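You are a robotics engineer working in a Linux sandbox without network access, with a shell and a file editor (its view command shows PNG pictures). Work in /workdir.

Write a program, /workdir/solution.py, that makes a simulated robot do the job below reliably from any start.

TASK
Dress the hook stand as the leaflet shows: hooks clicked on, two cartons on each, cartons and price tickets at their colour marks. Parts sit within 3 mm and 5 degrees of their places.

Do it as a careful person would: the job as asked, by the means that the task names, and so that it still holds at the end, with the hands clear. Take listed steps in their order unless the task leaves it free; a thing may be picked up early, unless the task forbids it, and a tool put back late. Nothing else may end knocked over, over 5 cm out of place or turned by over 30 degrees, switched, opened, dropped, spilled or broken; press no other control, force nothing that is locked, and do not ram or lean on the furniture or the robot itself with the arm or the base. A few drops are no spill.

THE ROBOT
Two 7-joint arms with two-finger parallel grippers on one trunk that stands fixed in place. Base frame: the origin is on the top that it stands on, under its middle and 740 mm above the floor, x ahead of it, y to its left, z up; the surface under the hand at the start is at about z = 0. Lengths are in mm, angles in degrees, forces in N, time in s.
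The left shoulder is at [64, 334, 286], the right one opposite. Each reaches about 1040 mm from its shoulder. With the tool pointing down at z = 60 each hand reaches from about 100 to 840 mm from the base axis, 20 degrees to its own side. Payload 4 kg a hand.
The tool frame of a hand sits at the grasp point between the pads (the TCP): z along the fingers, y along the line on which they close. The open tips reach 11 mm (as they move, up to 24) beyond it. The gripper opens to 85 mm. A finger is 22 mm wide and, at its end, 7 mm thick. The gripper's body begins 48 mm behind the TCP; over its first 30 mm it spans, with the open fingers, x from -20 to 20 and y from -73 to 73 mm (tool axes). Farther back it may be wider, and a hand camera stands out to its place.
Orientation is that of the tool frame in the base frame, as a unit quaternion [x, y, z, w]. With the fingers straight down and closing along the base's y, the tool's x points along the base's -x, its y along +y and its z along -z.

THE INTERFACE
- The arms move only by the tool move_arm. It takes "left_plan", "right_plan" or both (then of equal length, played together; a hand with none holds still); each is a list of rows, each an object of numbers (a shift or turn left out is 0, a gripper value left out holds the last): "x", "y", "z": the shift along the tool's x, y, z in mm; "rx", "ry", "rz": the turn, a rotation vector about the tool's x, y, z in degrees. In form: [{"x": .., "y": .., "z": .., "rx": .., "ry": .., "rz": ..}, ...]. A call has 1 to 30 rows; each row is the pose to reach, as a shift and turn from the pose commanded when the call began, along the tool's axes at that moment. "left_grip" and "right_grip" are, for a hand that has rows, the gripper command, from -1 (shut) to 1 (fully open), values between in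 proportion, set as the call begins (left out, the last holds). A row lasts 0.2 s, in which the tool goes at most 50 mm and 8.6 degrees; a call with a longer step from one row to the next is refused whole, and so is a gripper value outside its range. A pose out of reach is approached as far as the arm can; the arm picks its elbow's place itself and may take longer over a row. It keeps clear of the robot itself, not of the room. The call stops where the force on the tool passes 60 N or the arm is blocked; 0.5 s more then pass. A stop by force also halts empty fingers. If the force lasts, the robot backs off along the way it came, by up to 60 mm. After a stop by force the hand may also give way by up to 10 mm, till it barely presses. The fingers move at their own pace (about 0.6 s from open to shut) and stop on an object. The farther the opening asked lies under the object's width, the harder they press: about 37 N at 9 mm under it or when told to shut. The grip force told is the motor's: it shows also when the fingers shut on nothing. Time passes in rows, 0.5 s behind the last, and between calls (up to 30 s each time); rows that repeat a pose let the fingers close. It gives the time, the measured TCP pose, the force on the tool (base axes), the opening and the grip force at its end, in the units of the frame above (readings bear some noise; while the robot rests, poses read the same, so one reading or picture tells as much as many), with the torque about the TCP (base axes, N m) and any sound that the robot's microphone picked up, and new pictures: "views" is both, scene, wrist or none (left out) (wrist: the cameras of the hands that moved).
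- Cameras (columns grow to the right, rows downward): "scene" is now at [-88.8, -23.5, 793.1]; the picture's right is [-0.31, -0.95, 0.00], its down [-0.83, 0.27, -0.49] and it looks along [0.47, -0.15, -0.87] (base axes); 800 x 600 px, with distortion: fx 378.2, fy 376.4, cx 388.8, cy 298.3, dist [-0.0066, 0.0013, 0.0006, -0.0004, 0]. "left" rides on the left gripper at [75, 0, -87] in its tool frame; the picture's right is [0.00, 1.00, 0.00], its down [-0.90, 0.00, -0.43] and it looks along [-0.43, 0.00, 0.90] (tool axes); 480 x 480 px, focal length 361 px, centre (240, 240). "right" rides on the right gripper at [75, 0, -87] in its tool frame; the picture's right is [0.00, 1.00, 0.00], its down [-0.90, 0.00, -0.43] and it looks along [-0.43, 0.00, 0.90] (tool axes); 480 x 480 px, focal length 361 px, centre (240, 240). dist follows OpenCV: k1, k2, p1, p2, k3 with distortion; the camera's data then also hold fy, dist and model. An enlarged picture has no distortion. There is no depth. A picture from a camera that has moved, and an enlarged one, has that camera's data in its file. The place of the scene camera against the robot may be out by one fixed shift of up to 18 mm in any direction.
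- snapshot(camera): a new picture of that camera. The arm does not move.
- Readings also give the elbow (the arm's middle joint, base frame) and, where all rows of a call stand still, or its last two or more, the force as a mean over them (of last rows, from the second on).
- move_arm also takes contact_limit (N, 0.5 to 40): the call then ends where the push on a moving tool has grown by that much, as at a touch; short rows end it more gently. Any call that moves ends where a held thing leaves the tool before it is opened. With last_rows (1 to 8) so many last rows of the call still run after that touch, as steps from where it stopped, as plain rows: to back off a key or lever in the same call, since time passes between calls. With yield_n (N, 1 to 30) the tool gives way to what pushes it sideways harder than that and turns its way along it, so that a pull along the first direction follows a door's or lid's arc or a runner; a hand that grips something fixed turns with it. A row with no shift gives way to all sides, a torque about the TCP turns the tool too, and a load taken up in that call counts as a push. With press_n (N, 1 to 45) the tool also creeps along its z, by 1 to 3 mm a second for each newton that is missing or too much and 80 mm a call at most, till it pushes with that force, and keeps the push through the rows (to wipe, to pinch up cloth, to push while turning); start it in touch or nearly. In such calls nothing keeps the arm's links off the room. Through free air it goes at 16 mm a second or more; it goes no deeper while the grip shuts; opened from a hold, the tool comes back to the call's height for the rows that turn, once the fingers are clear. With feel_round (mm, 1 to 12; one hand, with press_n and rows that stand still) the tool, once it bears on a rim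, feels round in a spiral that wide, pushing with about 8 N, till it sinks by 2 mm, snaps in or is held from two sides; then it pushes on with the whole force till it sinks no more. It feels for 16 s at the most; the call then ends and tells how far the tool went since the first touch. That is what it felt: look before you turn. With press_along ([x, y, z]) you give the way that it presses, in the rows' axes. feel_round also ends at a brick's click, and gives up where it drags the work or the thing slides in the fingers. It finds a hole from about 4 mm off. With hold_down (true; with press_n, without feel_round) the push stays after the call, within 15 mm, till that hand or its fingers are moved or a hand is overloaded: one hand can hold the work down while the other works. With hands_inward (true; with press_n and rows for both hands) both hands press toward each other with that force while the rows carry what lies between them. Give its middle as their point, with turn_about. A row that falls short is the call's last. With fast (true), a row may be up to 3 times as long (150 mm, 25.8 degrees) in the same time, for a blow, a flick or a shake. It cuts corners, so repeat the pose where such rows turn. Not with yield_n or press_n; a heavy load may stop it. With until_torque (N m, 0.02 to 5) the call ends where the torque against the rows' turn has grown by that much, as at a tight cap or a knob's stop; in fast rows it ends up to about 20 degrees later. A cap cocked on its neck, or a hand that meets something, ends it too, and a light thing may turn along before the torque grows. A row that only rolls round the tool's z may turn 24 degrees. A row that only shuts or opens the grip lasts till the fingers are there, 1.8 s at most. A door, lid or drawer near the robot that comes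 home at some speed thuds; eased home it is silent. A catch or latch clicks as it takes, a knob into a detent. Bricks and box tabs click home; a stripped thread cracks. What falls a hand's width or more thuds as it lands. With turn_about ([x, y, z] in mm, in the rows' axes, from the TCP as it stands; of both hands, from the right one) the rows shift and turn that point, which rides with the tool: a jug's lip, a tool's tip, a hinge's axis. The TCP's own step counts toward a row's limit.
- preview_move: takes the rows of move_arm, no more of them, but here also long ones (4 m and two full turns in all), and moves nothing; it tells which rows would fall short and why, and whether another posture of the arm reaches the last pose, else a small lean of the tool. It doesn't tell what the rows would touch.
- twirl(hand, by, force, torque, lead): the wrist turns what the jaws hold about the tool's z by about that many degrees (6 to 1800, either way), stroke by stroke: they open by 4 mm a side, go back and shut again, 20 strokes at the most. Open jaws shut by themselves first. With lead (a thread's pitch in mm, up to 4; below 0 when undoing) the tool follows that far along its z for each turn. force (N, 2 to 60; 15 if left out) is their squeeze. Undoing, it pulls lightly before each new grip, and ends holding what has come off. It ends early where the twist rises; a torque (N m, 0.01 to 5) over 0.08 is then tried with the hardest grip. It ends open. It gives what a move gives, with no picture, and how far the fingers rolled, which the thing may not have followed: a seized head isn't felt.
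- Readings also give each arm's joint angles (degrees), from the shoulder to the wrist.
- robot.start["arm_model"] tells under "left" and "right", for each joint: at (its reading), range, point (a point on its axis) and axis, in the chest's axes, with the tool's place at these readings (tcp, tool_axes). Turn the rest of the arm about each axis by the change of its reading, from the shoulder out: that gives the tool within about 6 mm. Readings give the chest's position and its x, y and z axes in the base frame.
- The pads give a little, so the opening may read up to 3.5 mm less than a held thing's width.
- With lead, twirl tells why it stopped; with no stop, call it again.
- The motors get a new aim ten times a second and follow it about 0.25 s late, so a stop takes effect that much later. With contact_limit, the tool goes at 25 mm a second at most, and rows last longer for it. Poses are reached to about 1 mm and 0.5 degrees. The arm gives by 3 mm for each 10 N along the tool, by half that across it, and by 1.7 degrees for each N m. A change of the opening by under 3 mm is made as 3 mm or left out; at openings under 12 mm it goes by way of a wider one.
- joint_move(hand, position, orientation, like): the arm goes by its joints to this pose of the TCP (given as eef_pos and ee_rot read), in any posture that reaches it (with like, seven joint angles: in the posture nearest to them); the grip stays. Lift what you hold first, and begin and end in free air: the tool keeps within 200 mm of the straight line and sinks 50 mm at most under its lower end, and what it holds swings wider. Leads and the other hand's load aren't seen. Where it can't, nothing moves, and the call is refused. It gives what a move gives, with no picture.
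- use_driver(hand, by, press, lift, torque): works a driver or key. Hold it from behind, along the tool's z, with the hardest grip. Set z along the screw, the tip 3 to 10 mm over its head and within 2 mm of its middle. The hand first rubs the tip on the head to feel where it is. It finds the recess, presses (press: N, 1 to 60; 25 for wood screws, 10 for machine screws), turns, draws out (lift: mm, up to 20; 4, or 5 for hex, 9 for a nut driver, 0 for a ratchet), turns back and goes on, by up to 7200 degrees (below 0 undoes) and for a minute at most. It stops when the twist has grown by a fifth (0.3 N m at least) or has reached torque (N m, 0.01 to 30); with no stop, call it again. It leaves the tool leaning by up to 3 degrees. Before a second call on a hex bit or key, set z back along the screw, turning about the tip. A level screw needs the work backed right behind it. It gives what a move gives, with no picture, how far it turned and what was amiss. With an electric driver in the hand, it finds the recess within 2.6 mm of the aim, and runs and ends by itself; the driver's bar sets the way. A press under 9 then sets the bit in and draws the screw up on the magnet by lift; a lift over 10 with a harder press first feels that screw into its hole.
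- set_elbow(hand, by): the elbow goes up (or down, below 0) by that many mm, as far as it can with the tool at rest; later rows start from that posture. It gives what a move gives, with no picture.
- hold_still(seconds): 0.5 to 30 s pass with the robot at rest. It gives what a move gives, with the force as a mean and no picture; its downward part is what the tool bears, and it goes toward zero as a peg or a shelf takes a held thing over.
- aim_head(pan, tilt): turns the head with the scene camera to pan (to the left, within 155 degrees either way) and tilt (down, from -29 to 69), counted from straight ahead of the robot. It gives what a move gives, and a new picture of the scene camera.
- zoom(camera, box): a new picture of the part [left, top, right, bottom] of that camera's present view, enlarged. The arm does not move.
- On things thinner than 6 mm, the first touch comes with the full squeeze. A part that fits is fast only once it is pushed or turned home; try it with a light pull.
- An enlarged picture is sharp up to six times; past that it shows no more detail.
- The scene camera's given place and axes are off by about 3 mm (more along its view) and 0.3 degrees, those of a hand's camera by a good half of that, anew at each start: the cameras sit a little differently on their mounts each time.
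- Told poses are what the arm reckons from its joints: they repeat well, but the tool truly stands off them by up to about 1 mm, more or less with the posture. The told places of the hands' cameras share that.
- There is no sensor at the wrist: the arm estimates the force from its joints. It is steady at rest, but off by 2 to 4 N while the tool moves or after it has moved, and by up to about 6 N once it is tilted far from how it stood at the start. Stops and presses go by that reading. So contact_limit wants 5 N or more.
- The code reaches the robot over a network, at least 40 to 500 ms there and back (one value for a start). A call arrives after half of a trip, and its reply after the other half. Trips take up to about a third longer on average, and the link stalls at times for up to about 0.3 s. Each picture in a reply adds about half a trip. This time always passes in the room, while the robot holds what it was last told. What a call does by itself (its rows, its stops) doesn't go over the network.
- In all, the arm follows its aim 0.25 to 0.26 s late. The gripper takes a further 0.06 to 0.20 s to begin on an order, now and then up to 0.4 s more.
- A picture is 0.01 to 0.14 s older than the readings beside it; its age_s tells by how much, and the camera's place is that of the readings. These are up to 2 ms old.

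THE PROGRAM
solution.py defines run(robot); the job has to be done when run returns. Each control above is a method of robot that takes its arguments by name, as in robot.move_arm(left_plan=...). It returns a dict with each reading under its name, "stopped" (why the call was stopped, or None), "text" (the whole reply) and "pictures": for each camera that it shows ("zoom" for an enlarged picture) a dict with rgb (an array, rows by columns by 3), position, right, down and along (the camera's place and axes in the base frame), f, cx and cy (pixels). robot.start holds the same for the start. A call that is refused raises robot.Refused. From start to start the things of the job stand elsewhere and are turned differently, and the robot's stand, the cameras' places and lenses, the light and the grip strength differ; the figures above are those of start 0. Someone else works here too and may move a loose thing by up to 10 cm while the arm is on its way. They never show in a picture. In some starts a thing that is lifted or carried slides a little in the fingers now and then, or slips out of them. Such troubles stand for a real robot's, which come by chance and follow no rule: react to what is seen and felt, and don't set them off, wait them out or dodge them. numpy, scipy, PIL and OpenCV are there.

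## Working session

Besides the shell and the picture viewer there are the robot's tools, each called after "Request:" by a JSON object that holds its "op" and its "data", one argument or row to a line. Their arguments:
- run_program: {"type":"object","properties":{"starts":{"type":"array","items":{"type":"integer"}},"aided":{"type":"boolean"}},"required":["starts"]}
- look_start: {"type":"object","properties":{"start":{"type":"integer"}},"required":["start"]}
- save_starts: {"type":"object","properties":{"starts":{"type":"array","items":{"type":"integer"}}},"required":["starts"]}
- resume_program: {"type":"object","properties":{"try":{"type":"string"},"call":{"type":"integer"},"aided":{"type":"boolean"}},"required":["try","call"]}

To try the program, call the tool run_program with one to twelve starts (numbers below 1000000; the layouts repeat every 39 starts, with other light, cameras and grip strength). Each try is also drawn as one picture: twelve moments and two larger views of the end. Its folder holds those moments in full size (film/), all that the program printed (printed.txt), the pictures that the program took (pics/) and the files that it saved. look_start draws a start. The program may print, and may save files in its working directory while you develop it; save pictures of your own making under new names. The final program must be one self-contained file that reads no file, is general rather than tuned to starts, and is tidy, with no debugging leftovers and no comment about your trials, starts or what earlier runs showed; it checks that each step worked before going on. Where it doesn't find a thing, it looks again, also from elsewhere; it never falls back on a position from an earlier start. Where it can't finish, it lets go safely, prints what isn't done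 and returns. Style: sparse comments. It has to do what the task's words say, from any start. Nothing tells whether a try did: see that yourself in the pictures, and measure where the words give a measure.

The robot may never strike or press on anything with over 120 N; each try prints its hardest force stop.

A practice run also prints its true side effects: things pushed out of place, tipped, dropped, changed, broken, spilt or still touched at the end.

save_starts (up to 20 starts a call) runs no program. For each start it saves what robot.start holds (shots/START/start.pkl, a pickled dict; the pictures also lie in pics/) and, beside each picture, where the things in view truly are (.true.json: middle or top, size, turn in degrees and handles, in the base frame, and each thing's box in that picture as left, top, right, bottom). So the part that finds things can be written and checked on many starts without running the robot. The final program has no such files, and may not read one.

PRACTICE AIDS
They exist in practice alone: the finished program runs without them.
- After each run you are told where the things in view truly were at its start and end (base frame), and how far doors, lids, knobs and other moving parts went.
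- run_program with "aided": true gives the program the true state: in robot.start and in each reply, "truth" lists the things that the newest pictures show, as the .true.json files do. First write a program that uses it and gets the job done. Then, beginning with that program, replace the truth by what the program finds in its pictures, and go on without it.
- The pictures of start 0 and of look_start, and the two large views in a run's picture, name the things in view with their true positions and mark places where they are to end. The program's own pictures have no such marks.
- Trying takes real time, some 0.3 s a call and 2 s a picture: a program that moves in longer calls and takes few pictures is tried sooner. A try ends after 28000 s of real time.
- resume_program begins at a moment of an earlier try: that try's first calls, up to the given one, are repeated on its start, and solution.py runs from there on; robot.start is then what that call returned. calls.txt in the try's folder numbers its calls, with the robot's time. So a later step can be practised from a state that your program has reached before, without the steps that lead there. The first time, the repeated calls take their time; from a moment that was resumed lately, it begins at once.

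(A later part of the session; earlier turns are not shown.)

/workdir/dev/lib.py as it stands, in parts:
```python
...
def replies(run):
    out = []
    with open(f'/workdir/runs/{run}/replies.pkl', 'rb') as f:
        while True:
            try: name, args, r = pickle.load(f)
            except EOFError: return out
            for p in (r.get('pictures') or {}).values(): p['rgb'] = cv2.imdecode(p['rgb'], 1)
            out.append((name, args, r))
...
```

```bash
cd /workdir; tail -25 runs/033_start35/trace.txt | cut -c1-220; cat runs/033_start35/printed.txt | tail -20; tail -5 runs/033_start35/calls.txt | cut -c1-300
```

```text
[ 50  135.7]   try 284 0.44 [213.6, -89.8, 28.9, -40.0, 13.0, 180.0] [219.6, -96.1, 29.0, -34.3, 21.0, 176.9] [  0.08 463.     0.12]
[ 52  143.4] travel 1 [-10.6, -170.4, 241.4, -150.2, -15.3, 179.9] [0.9 0.4] [ 81.  -9.  -7. 130. -15.  68. 129.]
[ 52  143.4] study metal [114. -94. 144.] 3
[ 56  148.9] travel 1 [275.9, -150.4, 238.9, 179.8, -15.8, 180.0] [2.3 0.3] [ 50.  11.  22. 111. -12.  74. 158.]
[ 56  148.9] study metal [ 266. -155.   24.] 486
[ 59  157.7] travel 1 [265.0, 20.9, 159.7, 90.2, 34.5, -179.8] [1.7 0.2] [77. 46. 15. 77.  4. 89. 26.]
[ 59  157.7] study metal [ 267. -142.   21.] 1248
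[ 62  164.3] travel 1 [442.1, -141.9, 157.8, 0.0, 34.4, 179.6] [1.  0.4] [ 29.  49.  22.  72. -22.  97.  -6.]
[ 62  164.3] study metal [ 273. -129.   12.] 379
[ 68  178.7] travel 1 [98.3, -129.0, 147.3, 179.9, 34.7, 179.8] [0.8 0.3] [ 99.  19. -31. 139.  43.  58.  15.]
[ 68  178.7] study metal [ 327. -103.   49.] 258
[ 68  178.7]   try 284 0.43 [322.5, -96.4, 40.9, 32.0, 13.0, 180.0] [324.8, -94.0, 44.1, 27.1, 15.1, -170.1] [  0.14 380.     0.06]
[ 75  193.2] travel 1 [414.4, -253.8, 183.8, -59.9, 34.6, -179.9] [1.  0.1] [  9.  32.  28. 102. -37.  81. -25.]
[ 75  193.2] study metal [ 268. -117.    6.] 132
[ 75  193.2]   try 284 0.41 [242.1, -61.1, 28.9, 176.0, 13.0, 180.0] [246.7, -62.1, 29.5, 168.1, 10.7, -173.4] [  0.12 616.     0.13]
[ 75  193.2] ===== hook at the red mark
[ 75  193.2] plan fit metal [400.5, 104.4, 0.0, -2.2, 5.0, 0.0] 24.0 [0.0, 20.0, 180.0] (52, 2) None
[ 77  200.2] travel 1 [413.1, 102.8, 135.9, -2.6, 25.3, 179.8] [2.1 0.4] [ 45.  56.  10.  53. -24.  92. -37.]
[ 77  200.2]   part [400.3, 103.5, -0.3, -2.0, 5.0, -0.2] [  0.84 108.     0.62] 1.0
[ 79  207.1]   gap 29.9 43.5 [1.5 0.2]
[ 81  210.0]   load False [0.6, -0.3, -0.1, 0.2, -0.2, 0.4] [  0.97 134.     0.85] 1
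[ 83  213.7] travel 1 [313.2, -329.5, 241.7, -0.1, 20.0, 179.9] [1.3 0.3] [ 17.  13.  21. 110.  -3.  79.   5.]
[ 84  214.7] HARNESS drop near metal
[ 86  217.3] trouble harness
[ 88  219.8] dropped [ 306. -329.    0.]
86 217.3 s move_arm
87 219.0 s hold_still
88 219.8 s move_arm
89 220.1 s preview_move
90 221.8 s move_arm
```

```bash
cd /workdir && cat runs/033_start35/trace.txt | cut -c1-200 | head -60; ls -la runs/033_start35; python3 - <<'EOF'
import sys; sys.path.insert(0,'dev')
from lib import *
L=replies('033_start35'); print(len(L))
for n,a,r in L[-3:]: print(n,{k:(v if not isinstance(v,list) else len(v)) for k,v in a.items()},r.get('text','')[:300])
EOF
```

```text
[  6   26.2] travel 1 [432.0, -316.8, 331.5, -64.8, 4.6, 179.7] [0.6 0.3] [  3.  10.   6.  91.  -5.  81. -62.]
[  8   29.2] travel 1 [509.4, -195.4, 332.1, -0.1, 4.4, -179.8] [0.6 0.2] [ 11.  26.  -8.  69.   2.  89. -18.]
[ 10   32.2] travel 1 [432.3, -75.7, 331.3, 65.2, 4.2, 179.7] [1.  0.4] [ 21.  24. -24.  74.  11.  88.  21.]
[ 10   32.2] calibrate [305.1, -201.1, -0.0, -0.0, 0.0, 0.0] [   0.95 3290.      0.97] ['red', 'green', 'blue', 'yellow'] [42. 42. 42. 42.] [42. 42. 42. 42.]
[ 10   32.2]   found 284 metal [268.0, -459.2, 0.1, -12.6, 5.0, 0.4] [  0.83 276.     0.57]
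[ 12   41.4] travel 1 [156.1, 66.0, 226.0, 60.2, 4.5, -180.0] [1.5 0.1] [ 54.  24. -30.  95.  11.  68. -27.]
[ 12   41.4]   found 176 red [125.1, -13.9, 7.8, 18.8, 0.1, 0.4] [ 0.98 56.    0.75]
[ 12   41.4]   found 176 green [192.8, 11.2, 8.0, 19.2, -0.4, 0.2] [ 0.99 75.    0.77]
[ 12   41.4]   found 176 blue [91.2, -26.2, 7.8, 19.1, 0.1, 0.4] [ 0.98 56.    0.76]
[ 12   41.4]   found 176 yellow [159.1, -1.3, 7.9, 18.8, -0.3, 0.3] [ 0.83 64.    1.  ]
[ 16   49.0] travel 1 [542.4, -380.7, 224.1, 59.9, 4.6, -179.8] [2.4 0.2] [-11.  30. -12.  83.  10.  70.  57.]
[ 16   49.0]   found 372 red [483.8, -531.0, -0.3, -0.0, 0.2, -0.1] [  0.97 109.     0.98]
[ 16   49.0]   found 372 green [440.9, -654.4, -0.3, 2.3, 0.0, -0.1] [  0.88 122.     0.92]
[ 16   49.0]   found 372 yellow [384.8, -548.1, -0.7, 27.7, 0.3, 0.1] [  0.99 129.     1.  ]
[ 16   49.0]   found 284 metal [434.4, -459.4, 0.5, 10.0, 4.8, 0.0] [  0.82 361.     0.56]
[ 18   54.1] travel 1 [498.1, -716.9, 224.8, 59.6, 4.6, -179.8] [2.1 0.4] [-43.  41.  -8.  62.  10.  77.  94.]
[ 18   54.1]   found 372 blue [466.4, -752.9, -1.2, 59.3, -0.1, -0.1] [  0.98 193.     0.9 ]
[ 20   60.3] travel 1 [455.5, 165.8, 225.0, 60.3, 4.1, 179.6] [3.  0.6] [ 48.  55. -16.  35.  13.  95.   4.]
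[ 20   60.3]   found 372 blue [279.1, 148.9, -0.6, 40.1, 0.1, -0.1] [  1.   114.     0.93]
[ 20   60.3]   found 284 metal [401.8, 103.8, 0.2, -1.7, 4.9, 0.2] [  0.79 182.     0.6 ]
[ 22   64.1] travel 1 [414.5, 294.1, 240.9, 59.7, -15.2, -179.9] [0.5 0.4] [ 55.  51. -16.  42.  14.  72.  -6.]
[ 22   64.1]   found 372 red [257.0, 353.6, -0.8, 22.1, -0.1, 0.0] [ 0.91 95.    0.95]
[ 22   64.1]   found 372 green [423.2, 288.6, 0.1, 141.4, -0.1, -0.0] [ 0.99 70.    0.97]
[ 22   64.1]   found 372 yellow [497.0, 323.7, -0.3, 111.7, -0.2, -0.1] [ 0.96 48.    0.96]
[ 24   68.1] travel 1 [340.3, 38.9, 241.3, 60.2, -15.9, -179.9] [0.9 0.4] [ 32.  16. -24. 104.   7.  45.   2.]
[ 24   68.1] study metal [391. 107.  10.] 40
[ 26   74.1] travel 1 [479.5, -46.0, 143.9, -60.2, 34.6, -179.9] [1.9 0.2] [ 13.  42.  -3.  88. -35.  65. -56.]
[ 26   74.1] study metal [393. -12.  10.] 58
[ 28   78.8] travel 1 [351.1, -83.7, 216.7, -119.7, 4.6, 180.0] [1.7 0.3] [  59.   13.   25.  110.   -9.   54. -150.]
[ 28   78.8] study metal [413. -70.  25.] 199
[ 30   85.5] travel 1 [412.1, -246.0, 161.3, -90.5, 34.4, 179.6] [1.5 0.4] [-21.  25.  -9. 118. -39.  52. -49.]
[ 30   85.5] study metal [414. -64.  19.] 368
[ 30   85.5]   try 284 0.43 [413.4, -86.7, 27.5, -88.0, 4.0, 90.0] [415.8, -86.3, 32.5, -85.1, 10.3, 90.8] [  0.47 384.     0.18]
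[ 30   85.5]   try 284 0.36 [411.0, -148.6, 27.5, 88.0, 4.0, -90.0] [415.8, -144.1, 26.7, 93.6, 6.9, -94.2] [  0.38 335.     0.22]
[ 30   85.5]   try 284 0.47 [389.5, -94.2, 40.9, 80.0, 13.0, 180.0] [392.2, -88.7, 37.7, 85.3, 12.4, -172.4] [  0.23 461.     0.14]
[ 30   85.5]   try 284 0.37 [397.0, -147.4, 40.0, 88.0, 0.0, -180.0] [402.5, -146.3, 41.7, 93.7, 7.4, 179.1] [  0.34 404.     0.1 ]
[ 32   93.6] travel 1 [528.6, 4.5, 193.9, 30.0, 19.3, 179.6] [2.7 0.4] [ 30.  61. -21.  32.  15. 108. -11.]
[ 32   93.6] study metal [415. -73.  19.] 333
[ 32   93.6]   try 284 0.35 [449.0, -1.2, 12.6, -88.0, 5.0, 0.0] [450.8, 1.0, 12.6, -94.3, 14.0, 2.3] [  0.11 551.     0.1 ]
[ 35  103.0] travel 1 [169.0, 40.6, 242.7, 60.1, -15.6, 179.7] [1.9 0.3] [ 70.   6.  -7. 116.   8.  44. -23.]
[ 35  103.0] study metal [263. -35.  43.] 1054
[ 39  110.7] travel 1 [263.0, -170.6, 218.8, -90.1, 19.3, 179.5] [1.9 0.5] [ 40.  -6.  22. 133. -22.  49. -93.]
[ 39  110.7] study metal [270. -54.  14.] 206
[ 41  116.1] travel 1 [403.5, -52.1, 190.9, -0.0, 19.2, -179.9] [2.  0.2] [ 38.  36.  11.  82. -16.  80. -23.]
[ 41  116.1] study metal [269. -82.  10.] 100
[ 43  121.4] travel 1 [420.0, -169.9, 145.0, -29.9, 34.5, 179.9] [0.7 0.1] [ 18.  42.  17.  90. -29.  83. -20.]
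[ 43  121.4] study metal [ 267. -111.    6.] 156
[ 50  135.7] travel 1 [92.0, -110.0, 141.9, -179.9, 34.6, -180.0] [1.2 0.1] [100.  22. -28. 137.  44.  58.  16.]
[ 50  135.7] study metal [ 265. -125.    6.] 53
[ 50  135.7]   try 284 0.44 [213.6, -89.8, 28.9, -40.0, 13.0, 180.0] [219.6, -96.1, 29.0, -34.3, 21.0, 176.9] [  0.08 463.     0.12]
[ 52  143.4] travel 1 [-10.6, -170.4, 241.4, -150.2, -15.3, 179.9] [0.9 0.4] [ 81.  -9.  -7. 130. -15.  68. 129.]
[ 52  143.4] study metal [114. -94. 144.] 3
[ 56  148.9] travel 1 [275.9, -150.4, 238.9, 179.8, -15.8, 180.0] [2.3 0.3] [ 50.  11.  22. 111. -12.  74. 158.]
[ 56  148.9] study metal [ 266. -155.   24.] 486
[ 59  157.7] travel 1 [265.0, 20.9, 159.7, 90.2, 34.5, -179.8] [1.7 0.2] [77. 46. 15. 77.  4. 89. 26.]
[ 59  157.7] study metal [ 267. -142.   21.] 1248
[ 62  164.3] travel 1 [442.1, -141.9, 157.8, 0.0, 34.4, 179.6] [1.  0.4] [ 29.  49.  22.  72. -22.  97.  -6.]
[ 62  164.3] study metal [ 273. -129.   12.] 379
[ 68  178.7] travel 1 [98.3, -129.0, 147.3, 179.9, 34.7, 179.8] [0.8 0.3] [ 99.  19. -31. 139.  43.  58.  15.]
[ 68  178.7] study metal [ 327. -103.   49.] 258
total 11808
drwxr-xr-x   4 agent agent     4096 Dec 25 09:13 .
drwxr-xr-x 113 agent agent     4096 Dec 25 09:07 ..
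-rw-r--r--   1 agent agent     1918 Jan  1  1970 calls.txt
drwxr-xr-x   2 agent agent     4096 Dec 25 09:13 film
-rw-r--r--   1 agent agent  1260294 Jan  1  1970 film.png
drwxr-xr-x   2 agent agent     4096 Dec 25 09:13 pics
-rw-r--r--   1 agent agent        0 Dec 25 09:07 printed.txt
-rw-r--r--   1 agent agent 10653953 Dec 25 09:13 replies.pkl
-rw-r--r--   1 agent agent   136919 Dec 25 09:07 solution.py
-rw-r--r--   1 agent agent     6652 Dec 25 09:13 trace.txt
90
hold_still {'seconds': 1.0} clock: 219.0
left_eef_pos: [460.1, 330.1, 1020.1]
left_ee_rot: [0.572, 0.0, 0.82, 0.0]
left_force: [0.0, 0.1, 3.8]
left_mean force: [-0.02, 0.14, 3.81]
left_torque: [0.0, 0.29, 0.24]
left_finger_gap: 85.3
left_finger_force: 0.0
left_joint angles: [-0.4, -15.6, 0.2, 60.6, -1.3, 24.8, 1.1]
left_elbow:
move_arm {'views': 'none', 'right_plan': 1} clock: 219.8
left_eef_pos: [460.1, 330.1, 1020.1]
left_ee_rot: [0.572, 0.0, 0.82, 0.0]
left_force: [-0.1, 0.1, 3.8]
left_torque: [-0.01, 0.28, 0.23]
left_finger_gap: 85.3
left_finger_force: 0.0
left_joint angles: [-0.4, -15.6, 0.2, 60.6, -1.3, 24.8, 1.1]
left_elbow: [-53.0, 335.1, 691.1]
right_eef_p
preview_move {'right_plan': 5} every row is in reach
```

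```bash
cd /workdir && export OMP_NUM_THREADS=1 && free -m; cat /sys/fs/cgroup/memory.max /sys/fs/cgroup/memory.events /sys/fs/cgroup/memory.peak 2>/dev/null; dmesg 2>/dev/null | tail -5; ulimit -a | grep -i -E "mem|cpu"; /usr/bin/time -v python3 dev/replay.py 033_start35 8 16 28 35 56 59 2>&1 | grep -E "Maximum res|replay|Elapsed"; grep -c study runs/031_start35/trace.txt
```

```text
               total        used        free      shared  buff/cache   available
Mem:            3984         369        3422          13         435        3615
Swap:              0           0           0
max locked memory           (kbytes, -l) 8192
max memory size             (kbytes, -m) unlimited
cpu time                   (seconds, -t) unlimited
virtual memory              (kbytes, -v) unlimited
16
```

View /tmp/m.png

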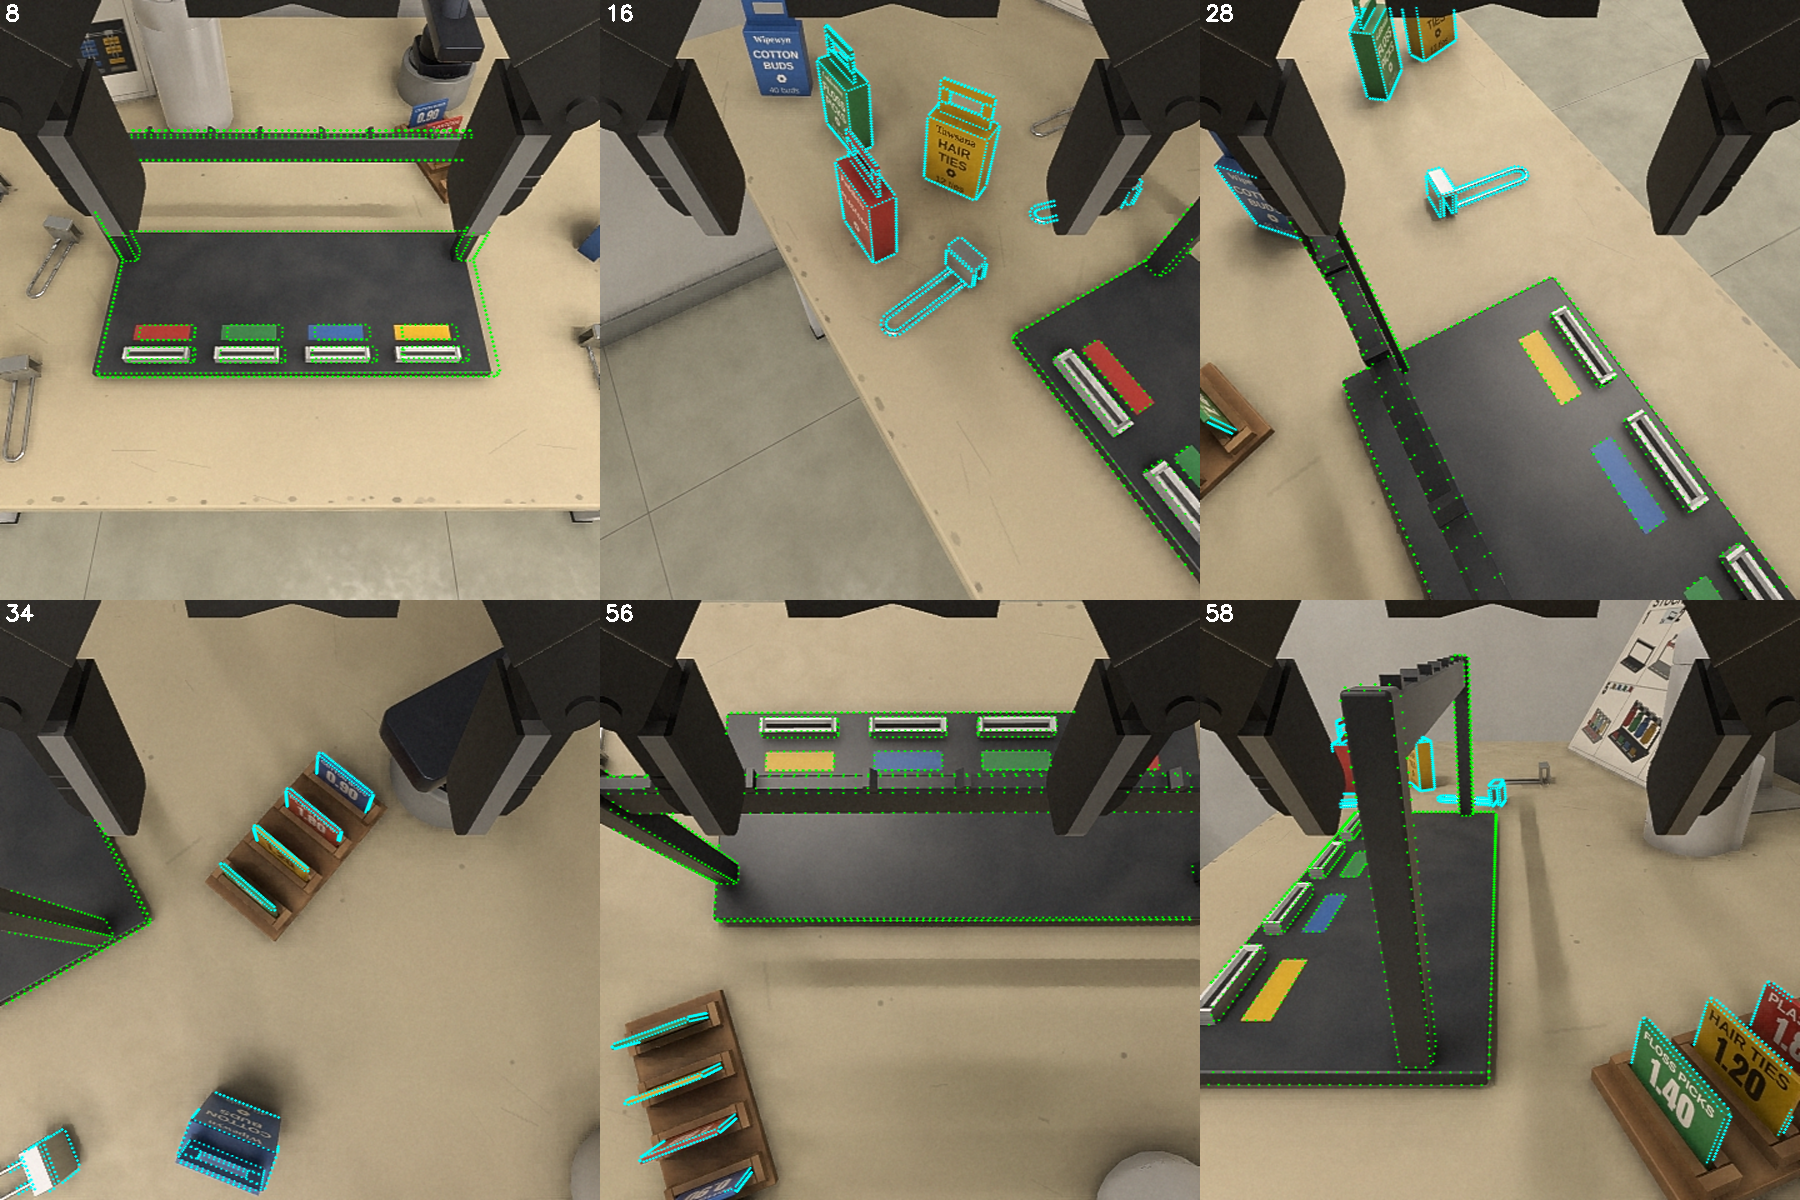

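```bash
cd /workdir; wc -l src/*.py; cat dev/build.sh; cat dev/trace.py | head -80; ls runs 2>/dev/null | tail -5; ls | head -50
```

```text
   359 src/a_geom.py
   372 src/b_sight.py
   164 src/c_arm.py
   423 src/d_world.py
   345 src/e_plan.py
   832 src/f_work.py
  2495 total
#!/bin/bash
# build.sh [extra file]: development build with tracing
cd /workdir
python3 - "$@" <<'PY'
import glob,sys
parts=[open(f).read() for f in sorted(glob.glob('src/*.py'))+sys.argv[1:]]
open('solution.py','w').write('\n\n'.join(parts)+open('dev/trace.py').read())
PY
python3 -m py_compile solution.py


# ---- development only: record and trace
import pickle as _pickle, time as _time, traceback as _tb
_run = run
class _Tap:
    def __init__(s, robot):
        s.r, s.Refused, s.start, s.log, s.n = robot, robot.Refused, robot.start, [], 0
        s.keep('start', {}, robot.start)
    def keep(s, name, args, reply):
        r = dict(reply)
        if r.get('pictures'):
            r['pictures'] = {k: dict(p, rgb=cv2.imencode('.png', np.ascontiguousarray(p['rgb']))[1]) for k, p in r['pictures'].items()}
        with open('replies.pkl', 'ab') as f: _pickle.dump((name, args, r), f)
    def __getattr__(s, name):
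        def call(**args):
            if s.n > 1200 or _time.process_time() > 1000: raise RuntimeError('dev cap')
            try:
                reply = getattr(s.r, name)(**args)
            except s.Refused as e:
                s.keep(name, args, {'refused': str(e)}); note('REFUSED', name, str(e)[:200]); raise
            s.n += 1; _T['n'] = s.n; _T['clock'] = reply.get('clock', _T['clock'])
            s.keep(name, args, reply)
            h = [l for l in reply.get('text', '').split('\n') if l.startswith('heard')]
            if reply.get('stopped') or h: note('  !', (reply.get('stopped') or '')[:150], h)
            return reply
        return call
_T = dict(n=0, clock=0)
def note(*a):
    with open('trace.txt', 'a') as f: print(f"[{_T['n']:3d} {_T['clock']:6.1f}]", *a, file=f)
import warnings as _w; _w.simplefilter('ignore'); np.set_printoptions(suppress=True, linewidth=200)
def six(X):
    return np.round([*X[:3, 3], *Rotation.from_matrix(X[:3, :3]).as_euler('ZYX', degrees=True)], 1).tolist()
def run(robot):
    t = _time.process_time()
    try:
        _run(_Tap(robot))
    except Exception:
        note(_tb.format_exc()); print(_tb.format_exc())
    print('calls', _T['n'], 'clock', _T['clock'], 'cpu', round(_time.process_time() - t))
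033_start32
033_start35
033_start5
033_start7
033_start9
__pycache__
dev
pics
runs
shots
solution.py
src
start0
```

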